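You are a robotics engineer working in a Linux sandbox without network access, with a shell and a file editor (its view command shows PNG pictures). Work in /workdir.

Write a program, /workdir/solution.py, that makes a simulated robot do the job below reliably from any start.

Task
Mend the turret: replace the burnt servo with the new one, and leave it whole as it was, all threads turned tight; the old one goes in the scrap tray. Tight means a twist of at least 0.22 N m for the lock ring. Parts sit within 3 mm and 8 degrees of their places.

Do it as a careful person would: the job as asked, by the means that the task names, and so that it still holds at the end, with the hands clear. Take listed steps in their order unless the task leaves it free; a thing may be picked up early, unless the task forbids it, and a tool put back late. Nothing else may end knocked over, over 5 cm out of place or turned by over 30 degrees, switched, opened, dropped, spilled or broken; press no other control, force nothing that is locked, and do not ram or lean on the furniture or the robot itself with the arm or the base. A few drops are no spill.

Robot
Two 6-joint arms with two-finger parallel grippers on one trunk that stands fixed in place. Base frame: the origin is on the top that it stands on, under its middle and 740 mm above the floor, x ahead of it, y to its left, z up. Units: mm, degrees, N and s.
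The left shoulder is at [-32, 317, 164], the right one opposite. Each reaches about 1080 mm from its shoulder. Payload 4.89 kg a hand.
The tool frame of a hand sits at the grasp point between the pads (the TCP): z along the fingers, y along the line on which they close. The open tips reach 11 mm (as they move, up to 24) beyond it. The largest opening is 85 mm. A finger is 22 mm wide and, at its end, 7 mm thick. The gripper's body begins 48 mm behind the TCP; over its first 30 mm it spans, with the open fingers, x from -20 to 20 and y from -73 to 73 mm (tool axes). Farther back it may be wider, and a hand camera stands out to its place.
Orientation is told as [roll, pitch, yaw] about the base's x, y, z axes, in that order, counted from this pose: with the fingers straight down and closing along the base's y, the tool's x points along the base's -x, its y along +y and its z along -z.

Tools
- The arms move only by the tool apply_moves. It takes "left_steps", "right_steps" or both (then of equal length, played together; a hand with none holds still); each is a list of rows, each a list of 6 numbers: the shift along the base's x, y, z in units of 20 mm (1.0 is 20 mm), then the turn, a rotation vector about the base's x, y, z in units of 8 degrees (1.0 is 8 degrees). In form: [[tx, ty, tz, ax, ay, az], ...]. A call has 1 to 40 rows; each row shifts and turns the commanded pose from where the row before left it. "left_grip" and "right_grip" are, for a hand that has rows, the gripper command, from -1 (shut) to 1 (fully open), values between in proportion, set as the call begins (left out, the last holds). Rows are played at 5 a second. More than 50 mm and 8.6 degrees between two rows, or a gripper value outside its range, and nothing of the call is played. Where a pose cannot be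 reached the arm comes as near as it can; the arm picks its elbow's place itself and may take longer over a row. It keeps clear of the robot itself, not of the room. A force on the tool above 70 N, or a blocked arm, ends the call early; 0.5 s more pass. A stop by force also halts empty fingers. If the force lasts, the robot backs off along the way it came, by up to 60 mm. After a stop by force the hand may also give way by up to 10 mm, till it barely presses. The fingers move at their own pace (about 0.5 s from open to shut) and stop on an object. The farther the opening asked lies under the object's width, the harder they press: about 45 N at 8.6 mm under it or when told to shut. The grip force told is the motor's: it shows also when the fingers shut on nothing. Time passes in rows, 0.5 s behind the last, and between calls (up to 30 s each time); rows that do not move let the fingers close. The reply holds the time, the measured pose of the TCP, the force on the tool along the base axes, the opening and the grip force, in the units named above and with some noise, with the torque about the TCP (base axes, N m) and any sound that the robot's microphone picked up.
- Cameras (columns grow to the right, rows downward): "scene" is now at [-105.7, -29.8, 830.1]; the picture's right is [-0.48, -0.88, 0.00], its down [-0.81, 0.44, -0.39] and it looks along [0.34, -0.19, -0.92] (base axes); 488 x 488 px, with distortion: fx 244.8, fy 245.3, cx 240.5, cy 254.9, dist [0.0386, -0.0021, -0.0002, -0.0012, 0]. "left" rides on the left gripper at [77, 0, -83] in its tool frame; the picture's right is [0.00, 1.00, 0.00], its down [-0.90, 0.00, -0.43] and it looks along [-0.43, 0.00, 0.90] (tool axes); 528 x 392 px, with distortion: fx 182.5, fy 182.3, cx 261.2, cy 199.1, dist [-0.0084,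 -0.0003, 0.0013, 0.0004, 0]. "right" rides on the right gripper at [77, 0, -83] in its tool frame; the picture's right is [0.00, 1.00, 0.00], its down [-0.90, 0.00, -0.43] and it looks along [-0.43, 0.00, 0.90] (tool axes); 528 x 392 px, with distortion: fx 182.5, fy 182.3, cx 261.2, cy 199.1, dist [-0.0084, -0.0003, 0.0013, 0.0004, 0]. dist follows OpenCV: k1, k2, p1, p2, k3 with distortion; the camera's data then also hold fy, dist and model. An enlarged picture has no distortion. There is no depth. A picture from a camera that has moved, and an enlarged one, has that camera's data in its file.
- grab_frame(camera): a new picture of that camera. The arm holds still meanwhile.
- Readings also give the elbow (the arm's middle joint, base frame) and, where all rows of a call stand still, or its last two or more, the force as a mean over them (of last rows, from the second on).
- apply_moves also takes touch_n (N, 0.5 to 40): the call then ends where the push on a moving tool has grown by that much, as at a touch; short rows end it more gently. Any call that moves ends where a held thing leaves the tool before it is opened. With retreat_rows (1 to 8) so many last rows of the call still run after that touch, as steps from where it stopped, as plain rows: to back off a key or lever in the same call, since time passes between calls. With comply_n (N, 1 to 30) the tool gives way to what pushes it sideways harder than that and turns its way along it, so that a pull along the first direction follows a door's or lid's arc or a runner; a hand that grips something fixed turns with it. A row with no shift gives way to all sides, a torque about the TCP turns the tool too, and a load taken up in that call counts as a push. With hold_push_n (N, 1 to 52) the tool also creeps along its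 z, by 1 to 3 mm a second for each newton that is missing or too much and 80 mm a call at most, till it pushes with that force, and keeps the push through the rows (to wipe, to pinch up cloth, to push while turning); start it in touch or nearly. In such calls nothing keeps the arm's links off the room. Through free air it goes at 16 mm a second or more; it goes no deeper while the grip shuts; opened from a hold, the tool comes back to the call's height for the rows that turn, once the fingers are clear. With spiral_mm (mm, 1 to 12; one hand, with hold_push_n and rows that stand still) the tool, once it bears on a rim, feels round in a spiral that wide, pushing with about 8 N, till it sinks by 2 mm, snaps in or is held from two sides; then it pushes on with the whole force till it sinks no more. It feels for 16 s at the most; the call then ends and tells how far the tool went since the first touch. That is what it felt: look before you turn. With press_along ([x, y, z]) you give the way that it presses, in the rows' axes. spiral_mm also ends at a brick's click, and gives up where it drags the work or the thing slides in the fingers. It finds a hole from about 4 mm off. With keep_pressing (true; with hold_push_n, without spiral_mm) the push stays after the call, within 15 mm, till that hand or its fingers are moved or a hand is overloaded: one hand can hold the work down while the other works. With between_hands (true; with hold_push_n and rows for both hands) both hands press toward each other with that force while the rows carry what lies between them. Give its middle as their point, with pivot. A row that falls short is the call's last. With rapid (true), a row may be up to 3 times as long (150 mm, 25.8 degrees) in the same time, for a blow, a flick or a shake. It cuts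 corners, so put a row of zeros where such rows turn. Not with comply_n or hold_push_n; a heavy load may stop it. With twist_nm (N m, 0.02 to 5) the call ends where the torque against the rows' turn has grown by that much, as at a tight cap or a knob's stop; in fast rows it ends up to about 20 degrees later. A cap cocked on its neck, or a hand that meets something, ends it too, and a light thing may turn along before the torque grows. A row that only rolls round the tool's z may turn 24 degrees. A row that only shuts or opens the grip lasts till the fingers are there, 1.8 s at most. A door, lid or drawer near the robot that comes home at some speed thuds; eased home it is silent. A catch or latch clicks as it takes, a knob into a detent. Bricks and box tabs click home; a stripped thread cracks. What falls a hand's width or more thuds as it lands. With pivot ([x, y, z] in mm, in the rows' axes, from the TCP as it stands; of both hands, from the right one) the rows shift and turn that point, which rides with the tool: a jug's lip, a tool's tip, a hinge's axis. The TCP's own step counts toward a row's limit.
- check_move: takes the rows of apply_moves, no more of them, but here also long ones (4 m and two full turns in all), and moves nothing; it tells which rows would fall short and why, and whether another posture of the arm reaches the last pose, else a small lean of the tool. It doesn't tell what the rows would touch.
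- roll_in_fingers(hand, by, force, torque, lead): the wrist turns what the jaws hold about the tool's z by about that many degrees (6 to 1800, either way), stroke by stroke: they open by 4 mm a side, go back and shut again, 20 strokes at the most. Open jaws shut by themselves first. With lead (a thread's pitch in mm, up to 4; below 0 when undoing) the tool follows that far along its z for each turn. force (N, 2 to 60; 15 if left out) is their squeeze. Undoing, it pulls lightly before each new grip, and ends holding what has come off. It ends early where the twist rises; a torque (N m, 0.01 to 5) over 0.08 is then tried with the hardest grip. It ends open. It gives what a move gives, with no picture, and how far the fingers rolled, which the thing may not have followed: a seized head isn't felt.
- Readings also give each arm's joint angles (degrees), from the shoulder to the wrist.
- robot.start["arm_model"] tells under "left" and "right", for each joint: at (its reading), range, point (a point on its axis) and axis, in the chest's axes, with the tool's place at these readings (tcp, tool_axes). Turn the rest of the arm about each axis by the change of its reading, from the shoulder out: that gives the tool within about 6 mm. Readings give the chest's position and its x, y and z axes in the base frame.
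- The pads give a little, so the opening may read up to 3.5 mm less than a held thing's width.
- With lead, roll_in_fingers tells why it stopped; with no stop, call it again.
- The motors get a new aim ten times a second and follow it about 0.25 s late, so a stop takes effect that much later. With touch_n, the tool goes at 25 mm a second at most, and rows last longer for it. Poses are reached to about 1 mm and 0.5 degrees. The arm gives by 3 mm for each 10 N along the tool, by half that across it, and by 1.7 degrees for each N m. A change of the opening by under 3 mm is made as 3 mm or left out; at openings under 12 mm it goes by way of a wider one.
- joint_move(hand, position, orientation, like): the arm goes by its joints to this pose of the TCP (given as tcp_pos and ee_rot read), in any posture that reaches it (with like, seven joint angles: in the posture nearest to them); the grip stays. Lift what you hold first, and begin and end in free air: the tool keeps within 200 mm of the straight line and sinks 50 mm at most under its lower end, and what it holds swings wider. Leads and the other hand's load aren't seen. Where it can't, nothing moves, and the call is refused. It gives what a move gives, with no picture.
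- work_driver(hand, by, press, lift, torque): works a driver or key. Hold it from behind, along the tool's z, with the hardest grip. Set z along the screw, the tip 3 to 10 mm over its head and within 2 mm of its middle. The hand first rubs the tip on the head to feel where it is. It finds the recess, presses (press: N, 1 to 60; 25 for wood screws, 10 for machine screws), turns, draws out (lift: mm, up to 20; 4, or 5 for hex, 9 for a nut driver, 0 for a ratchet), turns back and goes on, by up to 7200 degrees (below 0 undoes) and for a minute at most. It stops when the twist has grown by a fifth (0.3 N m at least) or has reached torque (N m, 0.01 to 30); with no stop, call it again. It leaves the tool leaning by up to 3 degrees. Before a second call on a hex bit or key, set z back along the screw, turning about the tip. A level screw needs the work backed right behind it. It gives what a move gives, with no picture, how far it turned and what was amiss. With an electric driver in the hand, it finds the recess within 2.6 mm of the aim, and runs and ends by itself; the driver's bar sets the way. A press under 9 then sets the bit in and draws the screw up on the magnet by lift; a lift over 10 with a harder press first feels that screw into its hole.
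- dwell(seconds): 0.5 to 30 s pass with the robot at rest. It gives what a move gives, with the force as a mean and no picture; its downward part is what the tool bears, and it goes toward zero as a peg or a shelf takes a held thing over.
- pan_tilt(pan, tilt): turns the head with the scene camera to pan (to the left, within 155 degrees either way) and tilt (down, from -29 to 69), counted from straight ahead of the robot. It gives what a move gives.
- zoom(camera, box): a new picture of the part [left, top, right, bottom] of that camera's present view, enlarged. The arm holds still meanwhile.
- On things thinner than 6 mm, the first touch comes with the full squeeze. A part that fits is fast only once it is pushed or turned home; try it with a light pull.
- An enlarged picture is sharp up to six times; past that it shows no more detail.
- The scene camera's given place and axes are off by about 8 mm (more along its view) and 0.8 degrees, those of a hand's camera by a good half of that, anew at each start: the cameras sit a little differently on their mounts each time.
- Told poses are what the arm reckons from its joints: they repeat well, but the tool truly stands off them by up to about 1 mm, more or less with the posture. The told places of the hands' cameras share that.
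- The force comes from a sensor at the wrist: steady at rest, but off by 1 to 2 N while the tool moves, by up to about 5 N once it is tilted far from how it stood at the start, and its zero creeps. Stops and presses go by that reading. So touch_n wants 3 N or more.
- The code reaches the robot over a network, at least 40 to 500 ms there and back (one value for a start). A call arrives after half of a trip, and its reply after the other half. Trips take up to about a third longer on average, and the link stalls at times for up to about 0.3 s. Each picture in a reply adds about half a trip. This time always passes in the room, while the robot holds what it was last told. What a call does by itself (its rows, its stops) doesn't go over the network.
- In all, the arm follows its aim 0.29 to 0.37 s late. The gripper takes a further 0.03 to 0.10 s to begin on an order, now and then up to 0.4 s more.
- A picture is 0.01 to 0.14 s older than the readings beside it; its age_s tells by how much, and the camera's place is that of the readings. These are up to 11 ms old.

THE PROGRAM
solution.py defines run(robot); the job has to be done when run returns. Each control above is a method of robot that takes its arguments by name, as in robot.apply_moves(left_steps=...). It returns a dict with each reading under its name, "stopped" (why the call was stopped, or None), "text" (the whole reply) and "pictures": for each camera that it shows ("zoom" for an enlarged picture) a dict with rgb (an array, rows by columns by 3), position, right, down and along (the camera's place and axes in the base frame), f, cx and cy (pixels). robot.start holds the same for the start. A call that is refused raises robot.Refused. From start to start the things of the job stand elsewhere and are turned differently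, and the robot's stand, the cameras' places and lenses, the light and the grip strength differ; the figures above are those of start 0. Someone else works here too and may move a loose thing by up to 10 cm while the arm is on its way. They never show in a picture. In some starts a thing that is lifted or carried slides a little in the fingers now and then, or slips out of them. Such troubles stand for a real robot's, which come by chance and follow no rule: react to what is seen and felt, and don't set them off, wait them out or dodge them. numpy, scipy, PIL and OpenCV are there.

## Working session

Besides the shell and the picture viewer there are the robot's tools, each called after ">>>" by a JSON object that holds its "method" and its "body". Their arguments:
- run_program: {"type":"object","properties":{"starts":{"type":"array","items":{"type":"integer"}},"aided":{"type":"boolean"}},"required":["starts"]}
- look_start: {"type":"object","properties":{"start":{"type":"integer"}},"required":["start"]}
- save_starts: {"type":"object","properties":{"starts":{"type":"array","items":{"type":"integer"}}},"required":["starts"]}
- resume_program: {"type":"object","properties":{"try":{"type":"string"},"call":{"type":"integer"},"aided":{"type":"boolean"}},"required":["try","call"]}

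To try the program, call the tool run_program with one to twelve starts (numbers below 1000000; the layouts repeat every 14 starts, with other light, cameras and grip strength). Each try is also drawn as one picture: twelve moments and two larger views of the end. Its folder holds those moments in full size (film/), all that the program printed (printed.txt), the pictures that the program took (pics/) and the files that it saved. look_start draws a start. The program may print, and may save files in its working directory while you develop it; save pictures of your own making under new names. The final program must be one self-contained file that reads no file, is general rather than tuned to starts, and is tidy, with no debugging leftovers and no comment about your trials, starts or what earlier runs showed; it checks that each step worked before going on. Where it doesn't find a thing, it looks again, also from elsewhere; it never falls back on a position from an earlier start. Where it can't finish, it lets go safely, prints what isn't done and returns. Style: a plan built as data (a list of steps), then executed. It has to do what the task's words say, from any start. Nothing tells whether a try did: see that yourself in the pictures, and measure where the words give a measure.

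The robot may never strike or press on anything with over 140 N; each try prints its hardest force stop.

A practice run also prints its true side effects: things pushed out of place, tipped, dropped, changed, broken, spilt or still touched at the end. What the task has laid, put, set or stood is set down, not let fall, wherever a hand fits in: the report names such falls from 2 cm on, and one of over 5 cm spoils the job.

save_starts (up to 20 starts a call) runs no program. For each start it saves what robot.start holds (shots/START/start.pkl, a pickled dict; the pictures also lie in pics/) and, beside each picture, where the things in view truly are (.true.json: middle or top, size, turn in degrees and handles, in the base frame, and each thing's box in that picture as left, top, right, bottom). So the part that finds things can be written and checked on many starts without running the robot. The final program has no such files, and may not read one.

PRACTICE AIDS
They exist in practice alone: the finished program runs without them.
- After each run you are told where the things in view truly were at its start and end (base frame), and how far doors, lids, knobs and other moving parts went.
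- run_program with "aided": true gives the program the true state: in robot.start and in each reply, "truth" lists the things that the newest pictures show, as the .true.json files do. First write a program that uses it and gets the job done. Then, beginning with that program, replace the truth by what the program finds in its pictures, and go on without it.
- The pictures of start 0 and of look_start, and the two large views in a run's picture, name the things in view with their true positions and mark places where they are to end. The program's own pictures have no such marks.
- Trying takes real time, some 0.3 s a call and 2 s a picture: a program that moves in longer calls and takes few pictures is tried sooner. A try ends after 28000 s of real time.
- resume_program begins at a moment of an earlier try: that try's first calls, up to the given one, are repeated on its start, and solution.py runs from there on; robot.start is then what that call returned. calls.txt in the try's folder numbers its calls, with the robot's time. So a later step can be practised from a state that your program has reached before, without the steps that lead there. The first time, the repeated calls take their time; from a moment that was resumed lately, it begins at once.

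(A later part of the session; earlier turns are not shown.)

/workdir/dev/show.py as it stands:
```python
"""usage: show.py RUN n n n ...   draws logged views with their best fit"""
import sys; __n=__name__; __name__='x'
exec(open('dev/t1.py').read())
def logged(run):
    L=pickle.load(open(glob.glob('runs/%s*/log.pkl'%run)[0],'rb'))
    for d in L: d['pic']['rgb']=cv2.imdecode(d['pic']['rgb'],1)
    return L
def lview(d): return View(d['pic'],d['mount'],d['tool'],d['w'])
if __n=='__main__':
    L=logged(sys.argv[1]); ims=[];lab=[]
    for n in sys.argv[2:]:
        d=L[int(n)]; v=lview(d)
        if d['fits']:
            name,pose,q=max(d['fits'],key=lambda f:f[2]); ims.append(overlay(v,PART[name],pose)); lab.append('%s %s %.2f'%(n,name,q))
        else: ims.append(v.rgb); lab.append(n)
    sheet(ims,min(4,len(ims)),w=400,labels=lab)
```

>>> {"method": "run_program", "body": {"starts": [2,0,17,18], "aided": true}}

```text
start 2: the program ran to its end; ended at 1037 s after 613 calls; force stops 0; side effects: none; picture: runs/027_start2/film.png
truly, at the start (base frame, mm): new servo middle [365.0, -399.0, 24.0], turned 76.0 degrees; scanner head middle [233.0, -313.0, 75.0], turned -90.0 degrees; lock ring middle [235.0, -305.0, 42.0], turned -90.0 degrees; burnt servo middle [235.0, -305.0, 44.0], turned -90.0 degrees; scrap tray top [263.0, -137.0, 4.0], turned -76.0 degrees; leaflet middle [547.0, -387.0, 133.0], turned -83.0 degrees; red-topped wall middle [372.0, 104.0, 23.0], turned -90.0 degrees; red-topped wall middle [326.0, 104.0, 23.0], turned -90.0 degrees; red scrap tray middle [263.0, -137.0, 13.0], turned -76.0 degrees; green-topped wall middle [280.0, 104.0, 23.0], turned -90.0 degrees; red-topped wall middle [234.0, 104.0, 23.0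], turned -90.0 degrees; red-topped wall middle [188.0, 104.0, 23.0], turned -90.0 degrees
truly, at the end (base frame, mm): new servo middle [235.0, -305.0, 44.0], turned -90.0 degrees; scanner head middle [233.0, -313.0, 75.0], turned -90.0 degrees; lock ring middle [235.0, -305.0, 43.0], turned 38.0 degrees; burnt servo middle [261.0, -140.0, 26.0], turned -166.0 degrees; scrap tray top [263.0, -137.0, 4.0], turned -76.0 degrees; red scrap tray middle [263.0, -137.0, 13.0], turned -76.0 degrees; red-topped wall middle [326.0, 104.0, 23.0], turned -90.0 degrees; green-topped wall middle [280.0, 104.0, 23.0], turned -90.0 degrees; red-topped wall middle [372.0, 104.0, 23.0], turned -90.0 degrees; red-topped wall middle [234.0, 104.0, 23.0], turned -90.0 degrees; red-topped wall middle [188.0, 104.0, 23.0], turned -90.0 degrees; leaflet middle [547.0, -387.0, 133.0], turned -83.0 degrees
q[0.85, 0.92] scanner head [0.1 0. ] w 48.1 err [-0.4 -0.  -1. ] tyaw 90.0 ttilt 90
  861   EXAM [99, 100, 101] #101 q[0.89] scanner head [ 138.4 -129.4   11.5] yaw 28 up [-1.  0. -0.] err [-0.6 -0.4 -1.8] tyaw 145.0 ttilt 90
  871   still #102 q[0.79] scanner head [ 139.  -128.5   13. ] yaw 28 up [-1.  0. -0.] err [ 0.   0.5 -0.3] tyaw 145.0 ttilt 90
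put the head back on: the fingers do not get down beside the scanner head
  879   sight #104 q[0.81] scanner head [ 138.7 -128.6   13.3] yaw -125 up [-1.  0.  0.] err [-0.3  0.4  0. ] tyaw 145.0 ttilt 90
  888   sight #106 q[0.77] scanner head [ 137.4 -130.    13.1] yaw -125 up [-1.  0.  0.] err [-1.6 -1.  -0.2] tyaw 145.0 ttilt 90
  903   EXAM [107, 108, 109] #109 q[0.89] scanner head [ 138.1 -129.3   11.6] yaw 33 up [-1.  0. -0.] err [-0.9 -0.3 -1.7] tyaw 145.0 ttilt 90
  910   lane (array([382.6, -93.2,   0. ]), np.float64(-100.47256356772408))
  916   still #111 q[0.78] scanner head [ 138.1 -129.6   12.4] yaw 33 up [-1.  0. -0.] err [-0.9 -0.6 -0.9] tyaw 145.0 ttilt 90
  925  PICK #112 q[0.85, 0.93] scanner head [55.2  0. ] w 48.1 err [-0.4 -0.9 -1.4] tyaw 145.0 ttilt 90
  951   EXAM [113, 114] #114 q[0.92] scanner head [382.8 -93.5  12.3] yaw 87 up [-1. -0. -0.] err [-0.2 -0.5 -1. ] tyaw 170.0 ttilt 90
  960   still #115 q[0.8] scanner head [383.2 -92.4  12.9] yaw 87 up [-1. -0. -0.] err [ 0.2  0.6 -0.4] tyaw 170.0 ttilt 90
  969  PICK #116 q[0.79, 0.8] scanner head [-100.1   60. ] w 48.1 err [-0.5  0.4 -0.5] tyaw 170.0 ttilt 90
  984   still #117 q[0.94] scanner head [383.2 -94.5  16.6] yaw -100 up [0. 0. 1.] err [-0.5 -0.8 -0.4] tyaw 170.0 ttilt 0
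  992   still #118 q[0.65] scanner head [383.1 -93.7  16.4] yaw -100 up [0. 0. 1.] err [-0.6  0.  -0.6] tyaw 170.0 ttilt 0
 1001  PICK #119 q[0.72, 0.87] scanner head [79.7  0. ] w 48.1 err [-0.2  0.3 -0. ] tyaw 170.0 ttilt 0
 1011   inhand #120 q[0.88, 0.88, 0.89] [-0.2 -0.1 12.7] err [-0.1  0.6 -0.2] tyaw -90.0 ttilt 1
 1021   inserted gap -0.1 [1.  0.6 0.9] [233.0, -313.0, 75.0]
 1027  SEATED #122 q[0.84, 0.84, 0.84, 0.46, 0.46, 0.45] [-1.9 -0.  -0.2] err [-1.8 -0.1 -0.2] tyaw -90.0 ttilt 0
 1027 == see that the burnt servo still lies in the tray
 1035   still #123 q[0.99] scrap tray [ 261.9 -137.4   10.7] yaw 104 up [0. 0. 1.] err [-1.1 -0.4 -2.3] tyaw -76.0 ttilt 0
 1035   still #124 q[0.97] burnt servo [ 260.9 -139.6   23.4] yaw -166 up [0. 0. 1.] err [-0.1  0.4 -2.6] tyaw -166.0 ttilt 0
 1035 == draw the hand back
The turret is mended.
real 1326  1037

start 0: the program ran to its end; ended at 1011 s after 612 calls; force stops 0; side effects: none; picture: runs/027_start0/film.png
truly, at the start (base frame, mm): new servo middle [164.0, -328.0, 24.0], turned 107.0 degrees; scanner head middle [233.0, -313.0, 75.0], turned -90.0 degrees; lock ring middle [235.0, -305.0, 42.0], turned -90.0 degrees; burnt servo middle [235.0, -305.0, 44.0], turned -90.0 degrees; scrap tray top [169.0, -118.0, 4.0], turned -113.0 degrees; leaflet middle [557.0, -404.0, 133.0], turned -92.0 degrees; red-topped wall middle [372.0, 104.0, 23.0], turned -90.0 degrees; red-topped wall middle [326.0, 104.0, 23.0], turned -90.0 degrees; green-topped wall middle [280.0, 104.0, 23.0], turned -90.0 degrees; red-topped wall middle [234.0, 104.0, 23.0], turned -90.0 degrees; red-topped wall middle [188.0, 104.0, 23.0], turned -90.0 degrees; red scrap tray middle [169.0, -118.0, 13.0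], turned -113.0 degrees
truly, at the end (base frame, mm): new servo middle [235.0, -305.0, 44.0], turned -90.0 degrees; scanner head middle [234.0, -313.0, 75.0], turned -90.0 degrees; lock ring middle [235.0, -305.0, 43.0], turned -134.0 degrees; burnt servo middle [171.0, -125.0, 26.0], turned -22.0 degrees; scrap tray top [169.0, -118.0, 4.0], turned -113.0 degrees; red scrap tray middle [169.0, -118.0, 13.0], turned -113.0 degrees; red-topped wall middle [188.0, 104.0, 23.0], turned -90.0 degrees; red-topped wall middle [234.0, 104.0, 23.0], turned -90.0 degrees; green-topped wall middle [280.0, 104.0, 23.0], turned -90.0 degrees; red-topped wall middle [326.0, 104.0, 23.0], turned -90.0 degrees; red-topped wall middle [372.0, 104.0, 23.0], turned -90.0 degrees
80
  764  PICK #115 q[0.79, 0.83] lock ring [-132.4  -30. ] w 57.2 err [-0.3  0.  -0.2] tyaw 91.0 ttilt 180
  794   EXAM [116, 117, 118] #118 q[0.94] lock ring [ 305.9 -100.1   28. ] yaw 94 up [ 1.  0. -0.] err [-0.1 -0.1 -2. ] tyaw 138.0 ttilt 90
  804   still #119 q[0.71] lock ring [ 306.  -100.6   29. ] yaw 94 up [ 1.  0. -0.] err [ 0.  -0.6 -1. ] tyaw 138.0 ttilt 90
  814  PICK #120 q[0.64, 0.6] lock ring [-132.5  -30. ] w 57.6 err [0.2 0.8 0.6] tyaw 138.0 ttilt 90
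  830   still #121 q[0.85] lock ring [308.2 -99.9   7.8] yaw -134 up [0. 0. 1.] err [0.2 1.1 0.8] tyaw 180.0 ttilt 0
  839   still #122 q[0.91] lock ring [ 308.  -101.3    7.2] yaw -135 up [0. 0. 1.] err [ 0.  -0.3  0.2] tyaw 180.0 ttilt 0
  848  PICK #123 q[0.91, 0.93] lock ring [30.  0.] w 58.8 err [-0.6  0.5 -0.2] tyaw 180.0 ttilt 0
  854   inhand #124 q[0.86, 0.86, 0.86] [ 0.5 -0.3 15.9] err [ 0.7  0.4 -0.4] tyaw -133.0 ttilt 0
  866   inserted gap -0.4 [-0.7 -0.6  0.3] [235.0, -305.0, 50.0]
  873   stroke False wrist -137.0 z 63.4 pull -4.4 twist 0.04 F [-0.8  0.3  4.5] [235.0, -305.0, 48.0]
  893   stroke False wrist -140.0 z 60.8 pull -4.8 twist 0.05 F [-1.1  0.2  4.4] [235.0, -305.0, 46.0]
  912   stroke False wrist -140.3 z 59.4 pull -6.6 twist 0.04 F [-1.   0.4  6.1] [235.0, -305.0, 44.0]
  930   stroke True wrist -86.6 z 57.6 pull -1.2 twist -0.03 F [ 0.1 -1.7  0.4] [235.0, -305.0, 43.0]
0.00 0.03 -0.01 -0.02 -0.03 0.01 0.05 0.05 0.02 0.17 0.01 0.05 0.15 0.25 0.31 0.44 0.43 0.35 0.80 
  972  SEATED #126 q[0.85, 0.85, 0.86, 0.85, 0.85, 0.86] [-0.2  0.5  0.5] err [-0.   0.6  0.6] tyaw -134.0 ttilt 0
  972 == put the head back on
  978   still #127 q[0.72] scanner head [ 344.9 -306.3   18.4] yaw -3 up [0. 0. 1.] err [ 0.2 -0.2 -0.6] tyaw -93.0 ttilt 0
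  987  PICK #128 q[0.86, 0.97] scanner head [-3.2  0. ] w 48.4 err [0.1 0.5 0.1] tyaw -93.0 ttilt 1
  992   inhand #129 q[0.97, 0.97, 0.05] [ 0.4 -0.1 13.3] err [ 0.8 -0.1  0.1] tyaw -90.0 ttilt 1
  998   inserted gap -0.1 [-0.8 -0.6  0.9] [234.0, -313.0, 75.0]
 1004  SEATED #131 q[0.86, 0.86, 0.85, 0.64, 0.64, 0.34] [ 0.5 -0.2 -0.5] err [ 0.2 -0.1 -0.5] tyaw -90.0 ttilt 0
 1004 == see that the burnt servo still lies in the tray
 1008   still #132 q[0.99] scrap tray [ 168.1 -118.3   11. ] yaw 67 up [0. 0. 1.] err [-0.9 -0.3 -2. ] tyaw -113.0 ttilt 0
 1008   still #133 q[0.94] burnt servo [ 170.8 -125.    24.1] yaw -22 up [0. 0. 1.] err [-0.2 -0.  -1.9] tyaw -22.0 ttilt 0
 1008 == draw the hand back
The turret is mended.
real 1311  1011

start 17: the program ran to its end; ended at 659 s after 377 calls; force stops 0; side effects: none; picture: runs/027_start17/film.png
truly, at the start (base frame, mm): new servo middle [254.0, -425.0, 24.0], turned 123.0 degrees; scanner head middle [233.0, -313.0, 75.0], turned -90.0 degrees; lock ring middle [235.0, -305.0, 42.0], turned -90.0 degrees; burnt servo middle [235.0, -305.0, 44.0], turned -90.0 degrees; scrap tray top [232.0, -110.0, 4.0], turned -91.0 degrees; leaflet middle [568.0, -403.0, 133.0], turned -91.0 degrees; red-topped wall middle [372.0, 104.0, 23.0], turned -90.0 degrees; red-topped wall middle [326.0, 104.0, 23.0], turned -90.0 degrees; green-topped wall middle [280.0, 104.0, 23.0], turned -90.0 degrees; red scrap tray middle [232.0, -110.0, 13.0], turned -91.0 degrees; red-topped wall middle [234.0, 104.0, 23.0], turned -90.0 degrees; red-topped wall middle [188.0, 104.0, 23.0], turned -90.0 degrees
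truly, at the end (base frame, mm): new servo middle [235.0, -305.0, 44.0], turned -90.0 degrees; scanner head middle [233.0, -313.0, 75.0], turned -90.0 degrees; lock ring middle [235.0, -305.0, 43.0], turned 13.0 degrees; burnt servo middle [229.0, -116.0, 12.0], turned 178.0 degrees; scrap tray top [232.0, -110.0, 4.0], turned -91.0 degrees; red scrap tray middle [232.0, -110.0, 13.0], turned -91.0 degrees; green-topped wall middle [280.0, 104.0, 23.0], turned -90.0 degrees; red-topped wall middle [234.0, 104.0, 23.0], turned -90.0 degrees; red-topped wall middle [326.0, 104.0, 23.0], turned -90.0 degrees; red-topped wall middle [188.0, 104.0, 23.0], turned -90.0 degrees; red-topped wall middle [372.0, 104.0, 23.0], turned -90.0 degrees; leaflet middle [568.0, -403.0, 133.0], turned -91.0 degrees
 228.6 -115.2    8.7] yaw 178 up [ 0. -1.  0.] err [-0.4  0.8 -3.3] tyaw 178.0 ttilt 90
  420 == put the new servo in
  431   still #61 q[0.93] new servo [ 254.1 -425.5   22.4] yaw 122 up [0. 0. 1.] err [ 0.1 -0.5 -1.6] tyaw 123.0 ttilt 0
  441  PICK #62 q[0.86, 0.84] new servo [-57.6   0. ] w 16.0 err [-0.2 -0.2 -0.5] tyaw 123.0 ttilt 0
  449   inhand #63 q[0.74, 0.74, 0.73] [ 0.2  0.  26.1] err [-0.5 -0.3 -0.5] tyaw -90.0 ttilt 1
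  461   inserted gap -0.4 [-0.9  0.1  0.9] [235.0, -305.0, 44.0]
  468  SEATED #65 q[0.87, 0.86, 0.87, 0.52, 0.54, 0.32] [ 0.4 -0.5 -0.2] err [ 0.1 -0.5  0.3] tyaw -90.0 ttilt 0
  468 == screw the lock ring on tight
  476   still #66 q[0.93] lock ring [ 349.9 -305.5   10.3] yaw -2 up [0. 0. 1.] err [-0.1  0.5  1.3] tyaw -120.0 ttilt 0
  487  PICK #67 q[0.9, 0.9] lock ring [-60.   0.] w 58.7 err [0.  0.4 0.2] tyaw -120.0 ttilt 0
  494   inhand #68 q[0.88, 0.87, 0.88] [-0.6  0.3 16.2] err [-1.1  0.4 -0.8] tyaw 14.0 ttilt 0
  507   inserted gap -0.1 [-0.4 -1.   1.5] [235.0, -305.0, 50.0]
  516   stroke False wrist -140.3 z 64.1 pull -4.1 twist 0.01 F [-1.3  0.2  4.1] [235.0, -305.0, 48.0]
  537   stroke False wrist -139.9 z 61.1 pull -7.4 twist 0.08 F [-1.6  1.3  7.8] [235.0, -305.0, 46.0]
  558   stroke False wrist -140.5 z 58.8 pull -5.3 twist 0.02 F [-0.4  1.   5.2] [235.0, -305.0, 44.0]
  581   stroke True wrist -93.2 z 57.3 pull 0.2 twist -0.22 F [-0.3 -0.5  0.7] [235.0, -305.0, 43.0]
0.26 0.27 0.29 0.31 0.29 0.29 0.28 0.28 0.27 0.54 
  612  SEATED #70 q[0.82, 0.82, 0.82, 0.82, 0.82, 0.82] [ 0.2 -0.2  0.4] err [-0.1 -0.3  0.5] tyaw 13.0 ttilt 0
  612 == put the head back on
  618   still #71 q[0.74] scanner head [ 363.  -168.9   16.1] yaw -0 up [0. 0. 1.] err [ 0.3  0.1 -0.9] tyaw -90.0 ttilt 0
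  628  PICK #72 q[0.88, 0.97] scanner head [-0.3  0. ] w 48.1 err [ 0.2 -0.2  0.2] tyaw -90.0 ttilt 0
  634   inhand #73 q[0.98, 0.98, 0.98] [-0.2  0.3 12.3] err [-0.5  0.6 -0.1] tyaw -90.0 ttilt 0
  645   inserted gap -0.1 [-0.4 -0.7  1.4] [233.0, -313.0, 75.0]
  651  SEATED #75 q[0.82, 0.82, 0.17, 0.57, 0.57, 0.28] [-0.5  0.3 -0. ] err [-0.1  0.4 -0. ] tyaw -90.0 ttilt 0
  651 == see that the burnt servo still lies in the tray
  656   still #76 q[0.99] scrap tray [ 232.3 -110.2   10.9] yaw 89 up [0. 0. 1.] err [ 0.3 -0.2 -2.1] tyaw -91.0 ttilt 0
  656   still #77 q[0.78] burnt servo [ 229.4 -116.3    8.5] yaw 178 up [ 0. -1.  0.] err [ 0.4 -0.3 -3.5] tyaw 178.0 ttilt 90
  656 == draw the hand back
The turret is mended.
real 828   659

start 18: the program ran to its end; ended at 506 s after 337 calls; force stops 0; side effects: none; picture: runs/027_start18/film.png
truly, at the start (base frame, mm): new servo middle [310.0, -339.0, 24.0], turned -151.0 degrees; scanner head middle [233.0, -313.0, 75.0], turned -90.0 degrees; lock ring middle [235.0, -305.0, 42.0], turned -90.0 degrees; burnt servo middle [235.0, -305.0, 44.0], turned -90.0 degrees; scrap tray top [219.0, -138.0, 4.0], turned -88.0 degrees; leaflet middle [567.0, -388.0, 133.0], turned -92.0 degrees; red-topped wall middle [372.0, 104.0, 23.0], turned -90.0 degrees; red-topped wall middle [326.0, 104.0, 23.0], turned -90.0 degrees; green-topped wall middle [280.0, 104.0, 23.0], turned -90.0 degrees; red scrap tray middle [219.0, -138.0, 13.0], turned -88.0 degrees; red-topped wall middle [234.0, 104.0, 23.0], turned -90.0 degrees; red-topped wall middle [188.0, 104.0, 23.0], turned -90.0 degrees
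truly, at the end (base frame, mm): new servo middle [235.0, -305.0, 44.0], turned -90.0 degrees; scanner head middle [350.0, -169.0, 17.0], turned -86.0 degrees; lock ring middle [266.0, -192.0, 22.0], turned -86.0 degrees; burnt servo middle [218.0, -140.0, 26.0], turned -178.0 degrees; scrap tray top [219.0, -138.0, 4.0], turned -88.0 degrees; red scrap tray middle [219.0, -138.0, 13.0], turned -88.0 degrees; leaflet middle [567.0, -388.0, 133.0], turned -92.0 degrees; folded orange t-shirt middle [-80.0, -876.0, 52.0], turned 171.0 degrees; folded orange t-shirt middle [-74.0, -877.0, 31.0], turned 172.0 degrees; folded orange t-shirt middle [-72.0, -869.0, 10.0], turned 169.0 degrees
.9] err [-1.6  0.4 -0.6] tyaw -86.0 ttilt 35
  437   sight #88 q[0.29, 0.45] lock ring none at [ 259.1 -189.1   15. ]
  437   sight #89 q[0.22, 0.3] lock ring none at [ 547.1 -429.1   15. ]
  443   sight #91 q[0.48, 0.49] lock ring none at [ 255.1 -189.1   15. ]
  443   sight #92 q[0.3, 0.32] lock ring none at [ 539.1 -421.1   15. ]
  449   sight #94 q[0.41, 0.7] lock ring [ 265.3 -192.6   23.4] yaw 179 up [-0.1  0.3 -0.9] err [-0.7 -0.6  1.4] tyaw -86.0 ttilt 35
screw the lock ring on tight: the lock ring is nowhere to be seen
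  449   sight #96 q[0.4, 0.69] lock ring [ 265.3 -192.4   23.1] yaw 179 up [-0.1  0.3 -0.9] err [-0.7 -0.4  1.1] tyaw -86.0 ttilt 35
  455   sight #98 q[0.52, 0.55] lock ring none at [ 259.1 -185.1   15. ]
  455   sight #99 q[0.38, 0.55] lock ring none at [ 551.1 -421.1   15. ]
  460   sight #101 q[0.43, 0.65] lock ring [ 265.2 -190.6   18.6] yaw 174 up [-0.2  0.2 -1. ] err [-0.8  1.4 -3.4] tyaw -86.0 ttilt 35
  465   sight #103 q[0.27, 0.36] lock ring none at [ 259.1 -189.1   15. ]
  465   sight #104 q[0.3, 0.29] lock ring none at [ 547.1 -429.1   15. ]
  471   sight #106 q[0.46, 0.49] lock ring none at [ 255.1 -189.1   15. ]
  471   sight #107 q[0.27, 0.33] lock ring none at [ 543.1 -421.1   15. ]
  477   sight #109 q[0.43, 0.66] lock ring [ 265.5 -192.    23. ] yaw 179 up [-0.1  0.4 -0.9] err [-0.5 -0.   1. ] tyaw -86.0 ttilt 35
screw the lock ring on tight: the lock ring is nowhere to be seen
  477   sight #111 q[0.45, 0.67] lock ring [ 265.5 -192.2   23.3] yaw -179 up [-0.1  0.3 -0.9] err [-0.5 -0.2  1.3] tyaw -86.0 ttilt 35
  483   sight #113 q[0.5, 0.51] lock ring none at [ 259.1 -185.1   15. ]
  483   sight #114 q[0.48, 0.53] lock ring none at [ 551.1 -421.1   15. ]
  488   sight #116 q[0.45, 0.65] lock ring [ 265.2 -192.    20.5] yaw 6 up [0.1 0.2 1. ] err [-0.8  0.  -1.5] tyaw -86.0 ttilt 35
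  493   sight #118 q[0.25, 0.38] lock ring none at [ 259.1 -189.1   15. ]
  493   sight #119 q[0.27, 0.3] lock ring none at [ 547.1 -429.1   15. ]
  500   sight #121 q[0.46, 0.51] lock ring none at [ 255.1 -189.1   15. ]
  500   sight #122 q[0.32, 0.33] lock ring none at [ 543.1 -421.1   15. ]
  506   sight #124 q[0.42, 0.71] lock ring [ 265.1 -193.    24.1] yaw -179 up [-0.1  0.3 -1. ] err [-0.9 -1.   2.1] tyaw -86.0 ttilt 35
screw the lock ring on tight: the lock ring is nowhere to be seen
Not done: screw the lock ring on tight; put the head back on; see that the burnt servo still lies in the tray; draw the hand back.
real 675   506
```

```bash
cd /workdir; grep -h "LEAFLET\|STOP" runs/027_*/printed.txt | cut -c1-350; for s in 2 0 17 18; do echo == $s; grep -v "^ *[0-9]* \(  \| P\| S\|==\)" runs/027_start$s/printed.txt | cut -c1-140; done;  grep -A8 "DROP lock" runs/027_start18/printed.txt | cut -c1-180 | tail -12; python dev/show.py 027_start18 91 94 96 98 101 106 109 116 90 93 100 102
```

```text
== 2
  183 !! DROP lock ring 9 of 10 tcp [ 147.1 -161.8  105.1] -> [154.0, -182.0, 7.0] yaw -121.0 tilt 0
unscrew the lock ring: the part slipped out of the fingers
  258 !! DROP new servo 5 of 25 tcp [ 323.4 -369.8  111.3] -> [338.0, -380.0, 24.0] yaw 116.0 tilt 0
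put the new servo in: the part slipped out of the fingers
  356 !! DROP lock ring 21 of 29 tcp [ 221.7 -285.4  103.4] -> [122.0, -272.0, 8.0] yaw -126.0 tilt 2
screw the lock ring on tight: the part slipped out of the fingers
0.23 0.23 0.25 0.27 0.30 0.30 0.31 0.30 0.30 0.29 0.52 
  532 !! DROP scanner head 5 of 7 tcp [ 234.7 -313.2  112.8] -> [295.0, -303.0, 21.0] yaw -96.0 tilt 103
put the head back on: the part slipped out of the fingers
put the head back on: the place for the scanner head is out of reach
put the head back on: the place for the scanner head is out of reach
put the head back on: the fingers do not get down beside the scanner head
The turret is mended.
real 1326  1037
== 0
take the head off: the part slipped out of the fingers
  204 !! DROP lock ring 0 of 10 tcp [ 252.8 -264.1  105.9] -> [235.0, -305.0, 50.0] yaw -52.0 tilt 0
unscrew the lock ring: the part slipped out of the fingers
  297 !! DROP burnt servo 3 of 10 tcp [ 196.4 -196.6  111.6] -> [216.0, -237.0, 26.0] yaw -63.0 tilt 22
put the burnt servo in the scrap tray: the part slipped out of the fingers
put the burnt servo in the scrap tray: the fingers did not close on the part as they should
  488 !! DROP new servo 14 of 21 tcp [ 357.6 -192.2  109.8] -> [303.0, -209.0, 15.0] yaw -159.0 tilt 69
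put the new servo in: the part slipped out of the fingers
  665 !! DROP lock ring 8 of 10 tcp [ 234.9 -305.   105.4] -> [270.0, -221.0, 11.0] yaw 91.0 tilt 172
screw the lock ring on tight: the part slipped out of the fingers
0.00 0.03 -0.01 -0.02 -0.03 0.01 0.05 0.05 0.02 0.17 0.01 0.05 0.15 0.25 0.31 0.44 0.43 0.35 0.80 
The turret is mended.
real 1311  1011
== 17
take the head off: the part slipped out of the fingers
  255 !! DROP lock ring 9 of 10 tcp [ 362.5 -305.4  104.5] -> [350.0, -306.0, 9.0] yaw -120.0 tilt 0
unscrew the lock ring: the part slipped out of the fingers
  310 !! DROP burnt servo 8 of 12 tcp [ 231.9 -130.7  111.9] -> [266.0, -240.0, 13.0] yaw 102.0 tilt 87
put the burnt servo in the scrap tray: the part slipped out of the fingers
0.26 0.27 0.29 0.31 0.29 0.29 0.28 0.28 0.27 0.54 
The turret is mended.
real 828   659
== 18
take the head off: the part slipped out of the fingers
  229 !! DROP lock ring 8 of 13 tcp [ 323.  -105.8  105.7] -> [298.0, -160.0, 7.0] yaw -99.0 tilt 0
unscrew the lock ring: the part slipped out of the fingers
  358 !! DROP lock ring 3 of 10 tcp [ 260.4 -246.9  104.2] -> [266.0, -192.0, 22.0] yaw -86.0 tilt 35
screw the lock ring on tight: the part slipped out of the fingers
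screw the lock ring on tight: the lock ring is nowhere to be seen
screw the lock ring on tight: the lock ring is nowhere to be seen
screw the lock ring on tight: the lock ring is nowhere to be seen
screw the lock ring on tight: the lock ring is nowhere to be seen
screw the lock ring on tight: the lock ring is nowhere to be seen
Not done: screw the lock ring on tight; put the head back on; see that the burnt servo still lies in the tray; draw the hand back.
real 675   506
  280   still #40 q[0.74] scrap tray [ 220.8 -137.6   11.9] yaw 92 up [0. 0. 1.] err [ 1.8  0.4 -1.1] tyaw -88.0 ttilt 0
  290   still #41 q[0.95] burnt servo [ 217.1 -140.    24.7] yaw -178 up [0. 0. 1.] err [-0.9  0.  -1.3] tyaw -178.0 ttilt 0
--
  358 !! DROP lock ring 3 of 10 tcp [ 260.4 -246.9  104.2] -> [266.0, -192.0, 22.0] yaw -86.0 tilt 35
screw the lock ring on tight: the part slipped out of the fingers
  362   sight #50 q[0.35, 0.53] lock ring none at [ 251.1 -185.1   15. ]
  362   sight #51 q[0.12, 0.13] lock ring none at [ 635.1 -397.1   15. ]
  370   sight #53 q[0.52, 0.54] lock ring none at [ 259.1 -185.1   15. ]
  370   sight #54 q[0.46, 0.59] lock ring none at [ 551.1 -421.1   15. ]
  375   sight #56 q[0.43, 0.67] lock ring [ 265.1 -192.1   21.3] yaw 176 up [-0.1  0.3 -1. ] err [-0.9 -0.1 -0.7] tyaw -86.0 ttilt 35
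  380   sight #58 q[0.31, 0.52] lock ring none at [ 259.1 -189.1   15. ]
  380   sight #59 q[0.26, 0.3] lock ring none at [ 547.1 -429.1   15. ]
```

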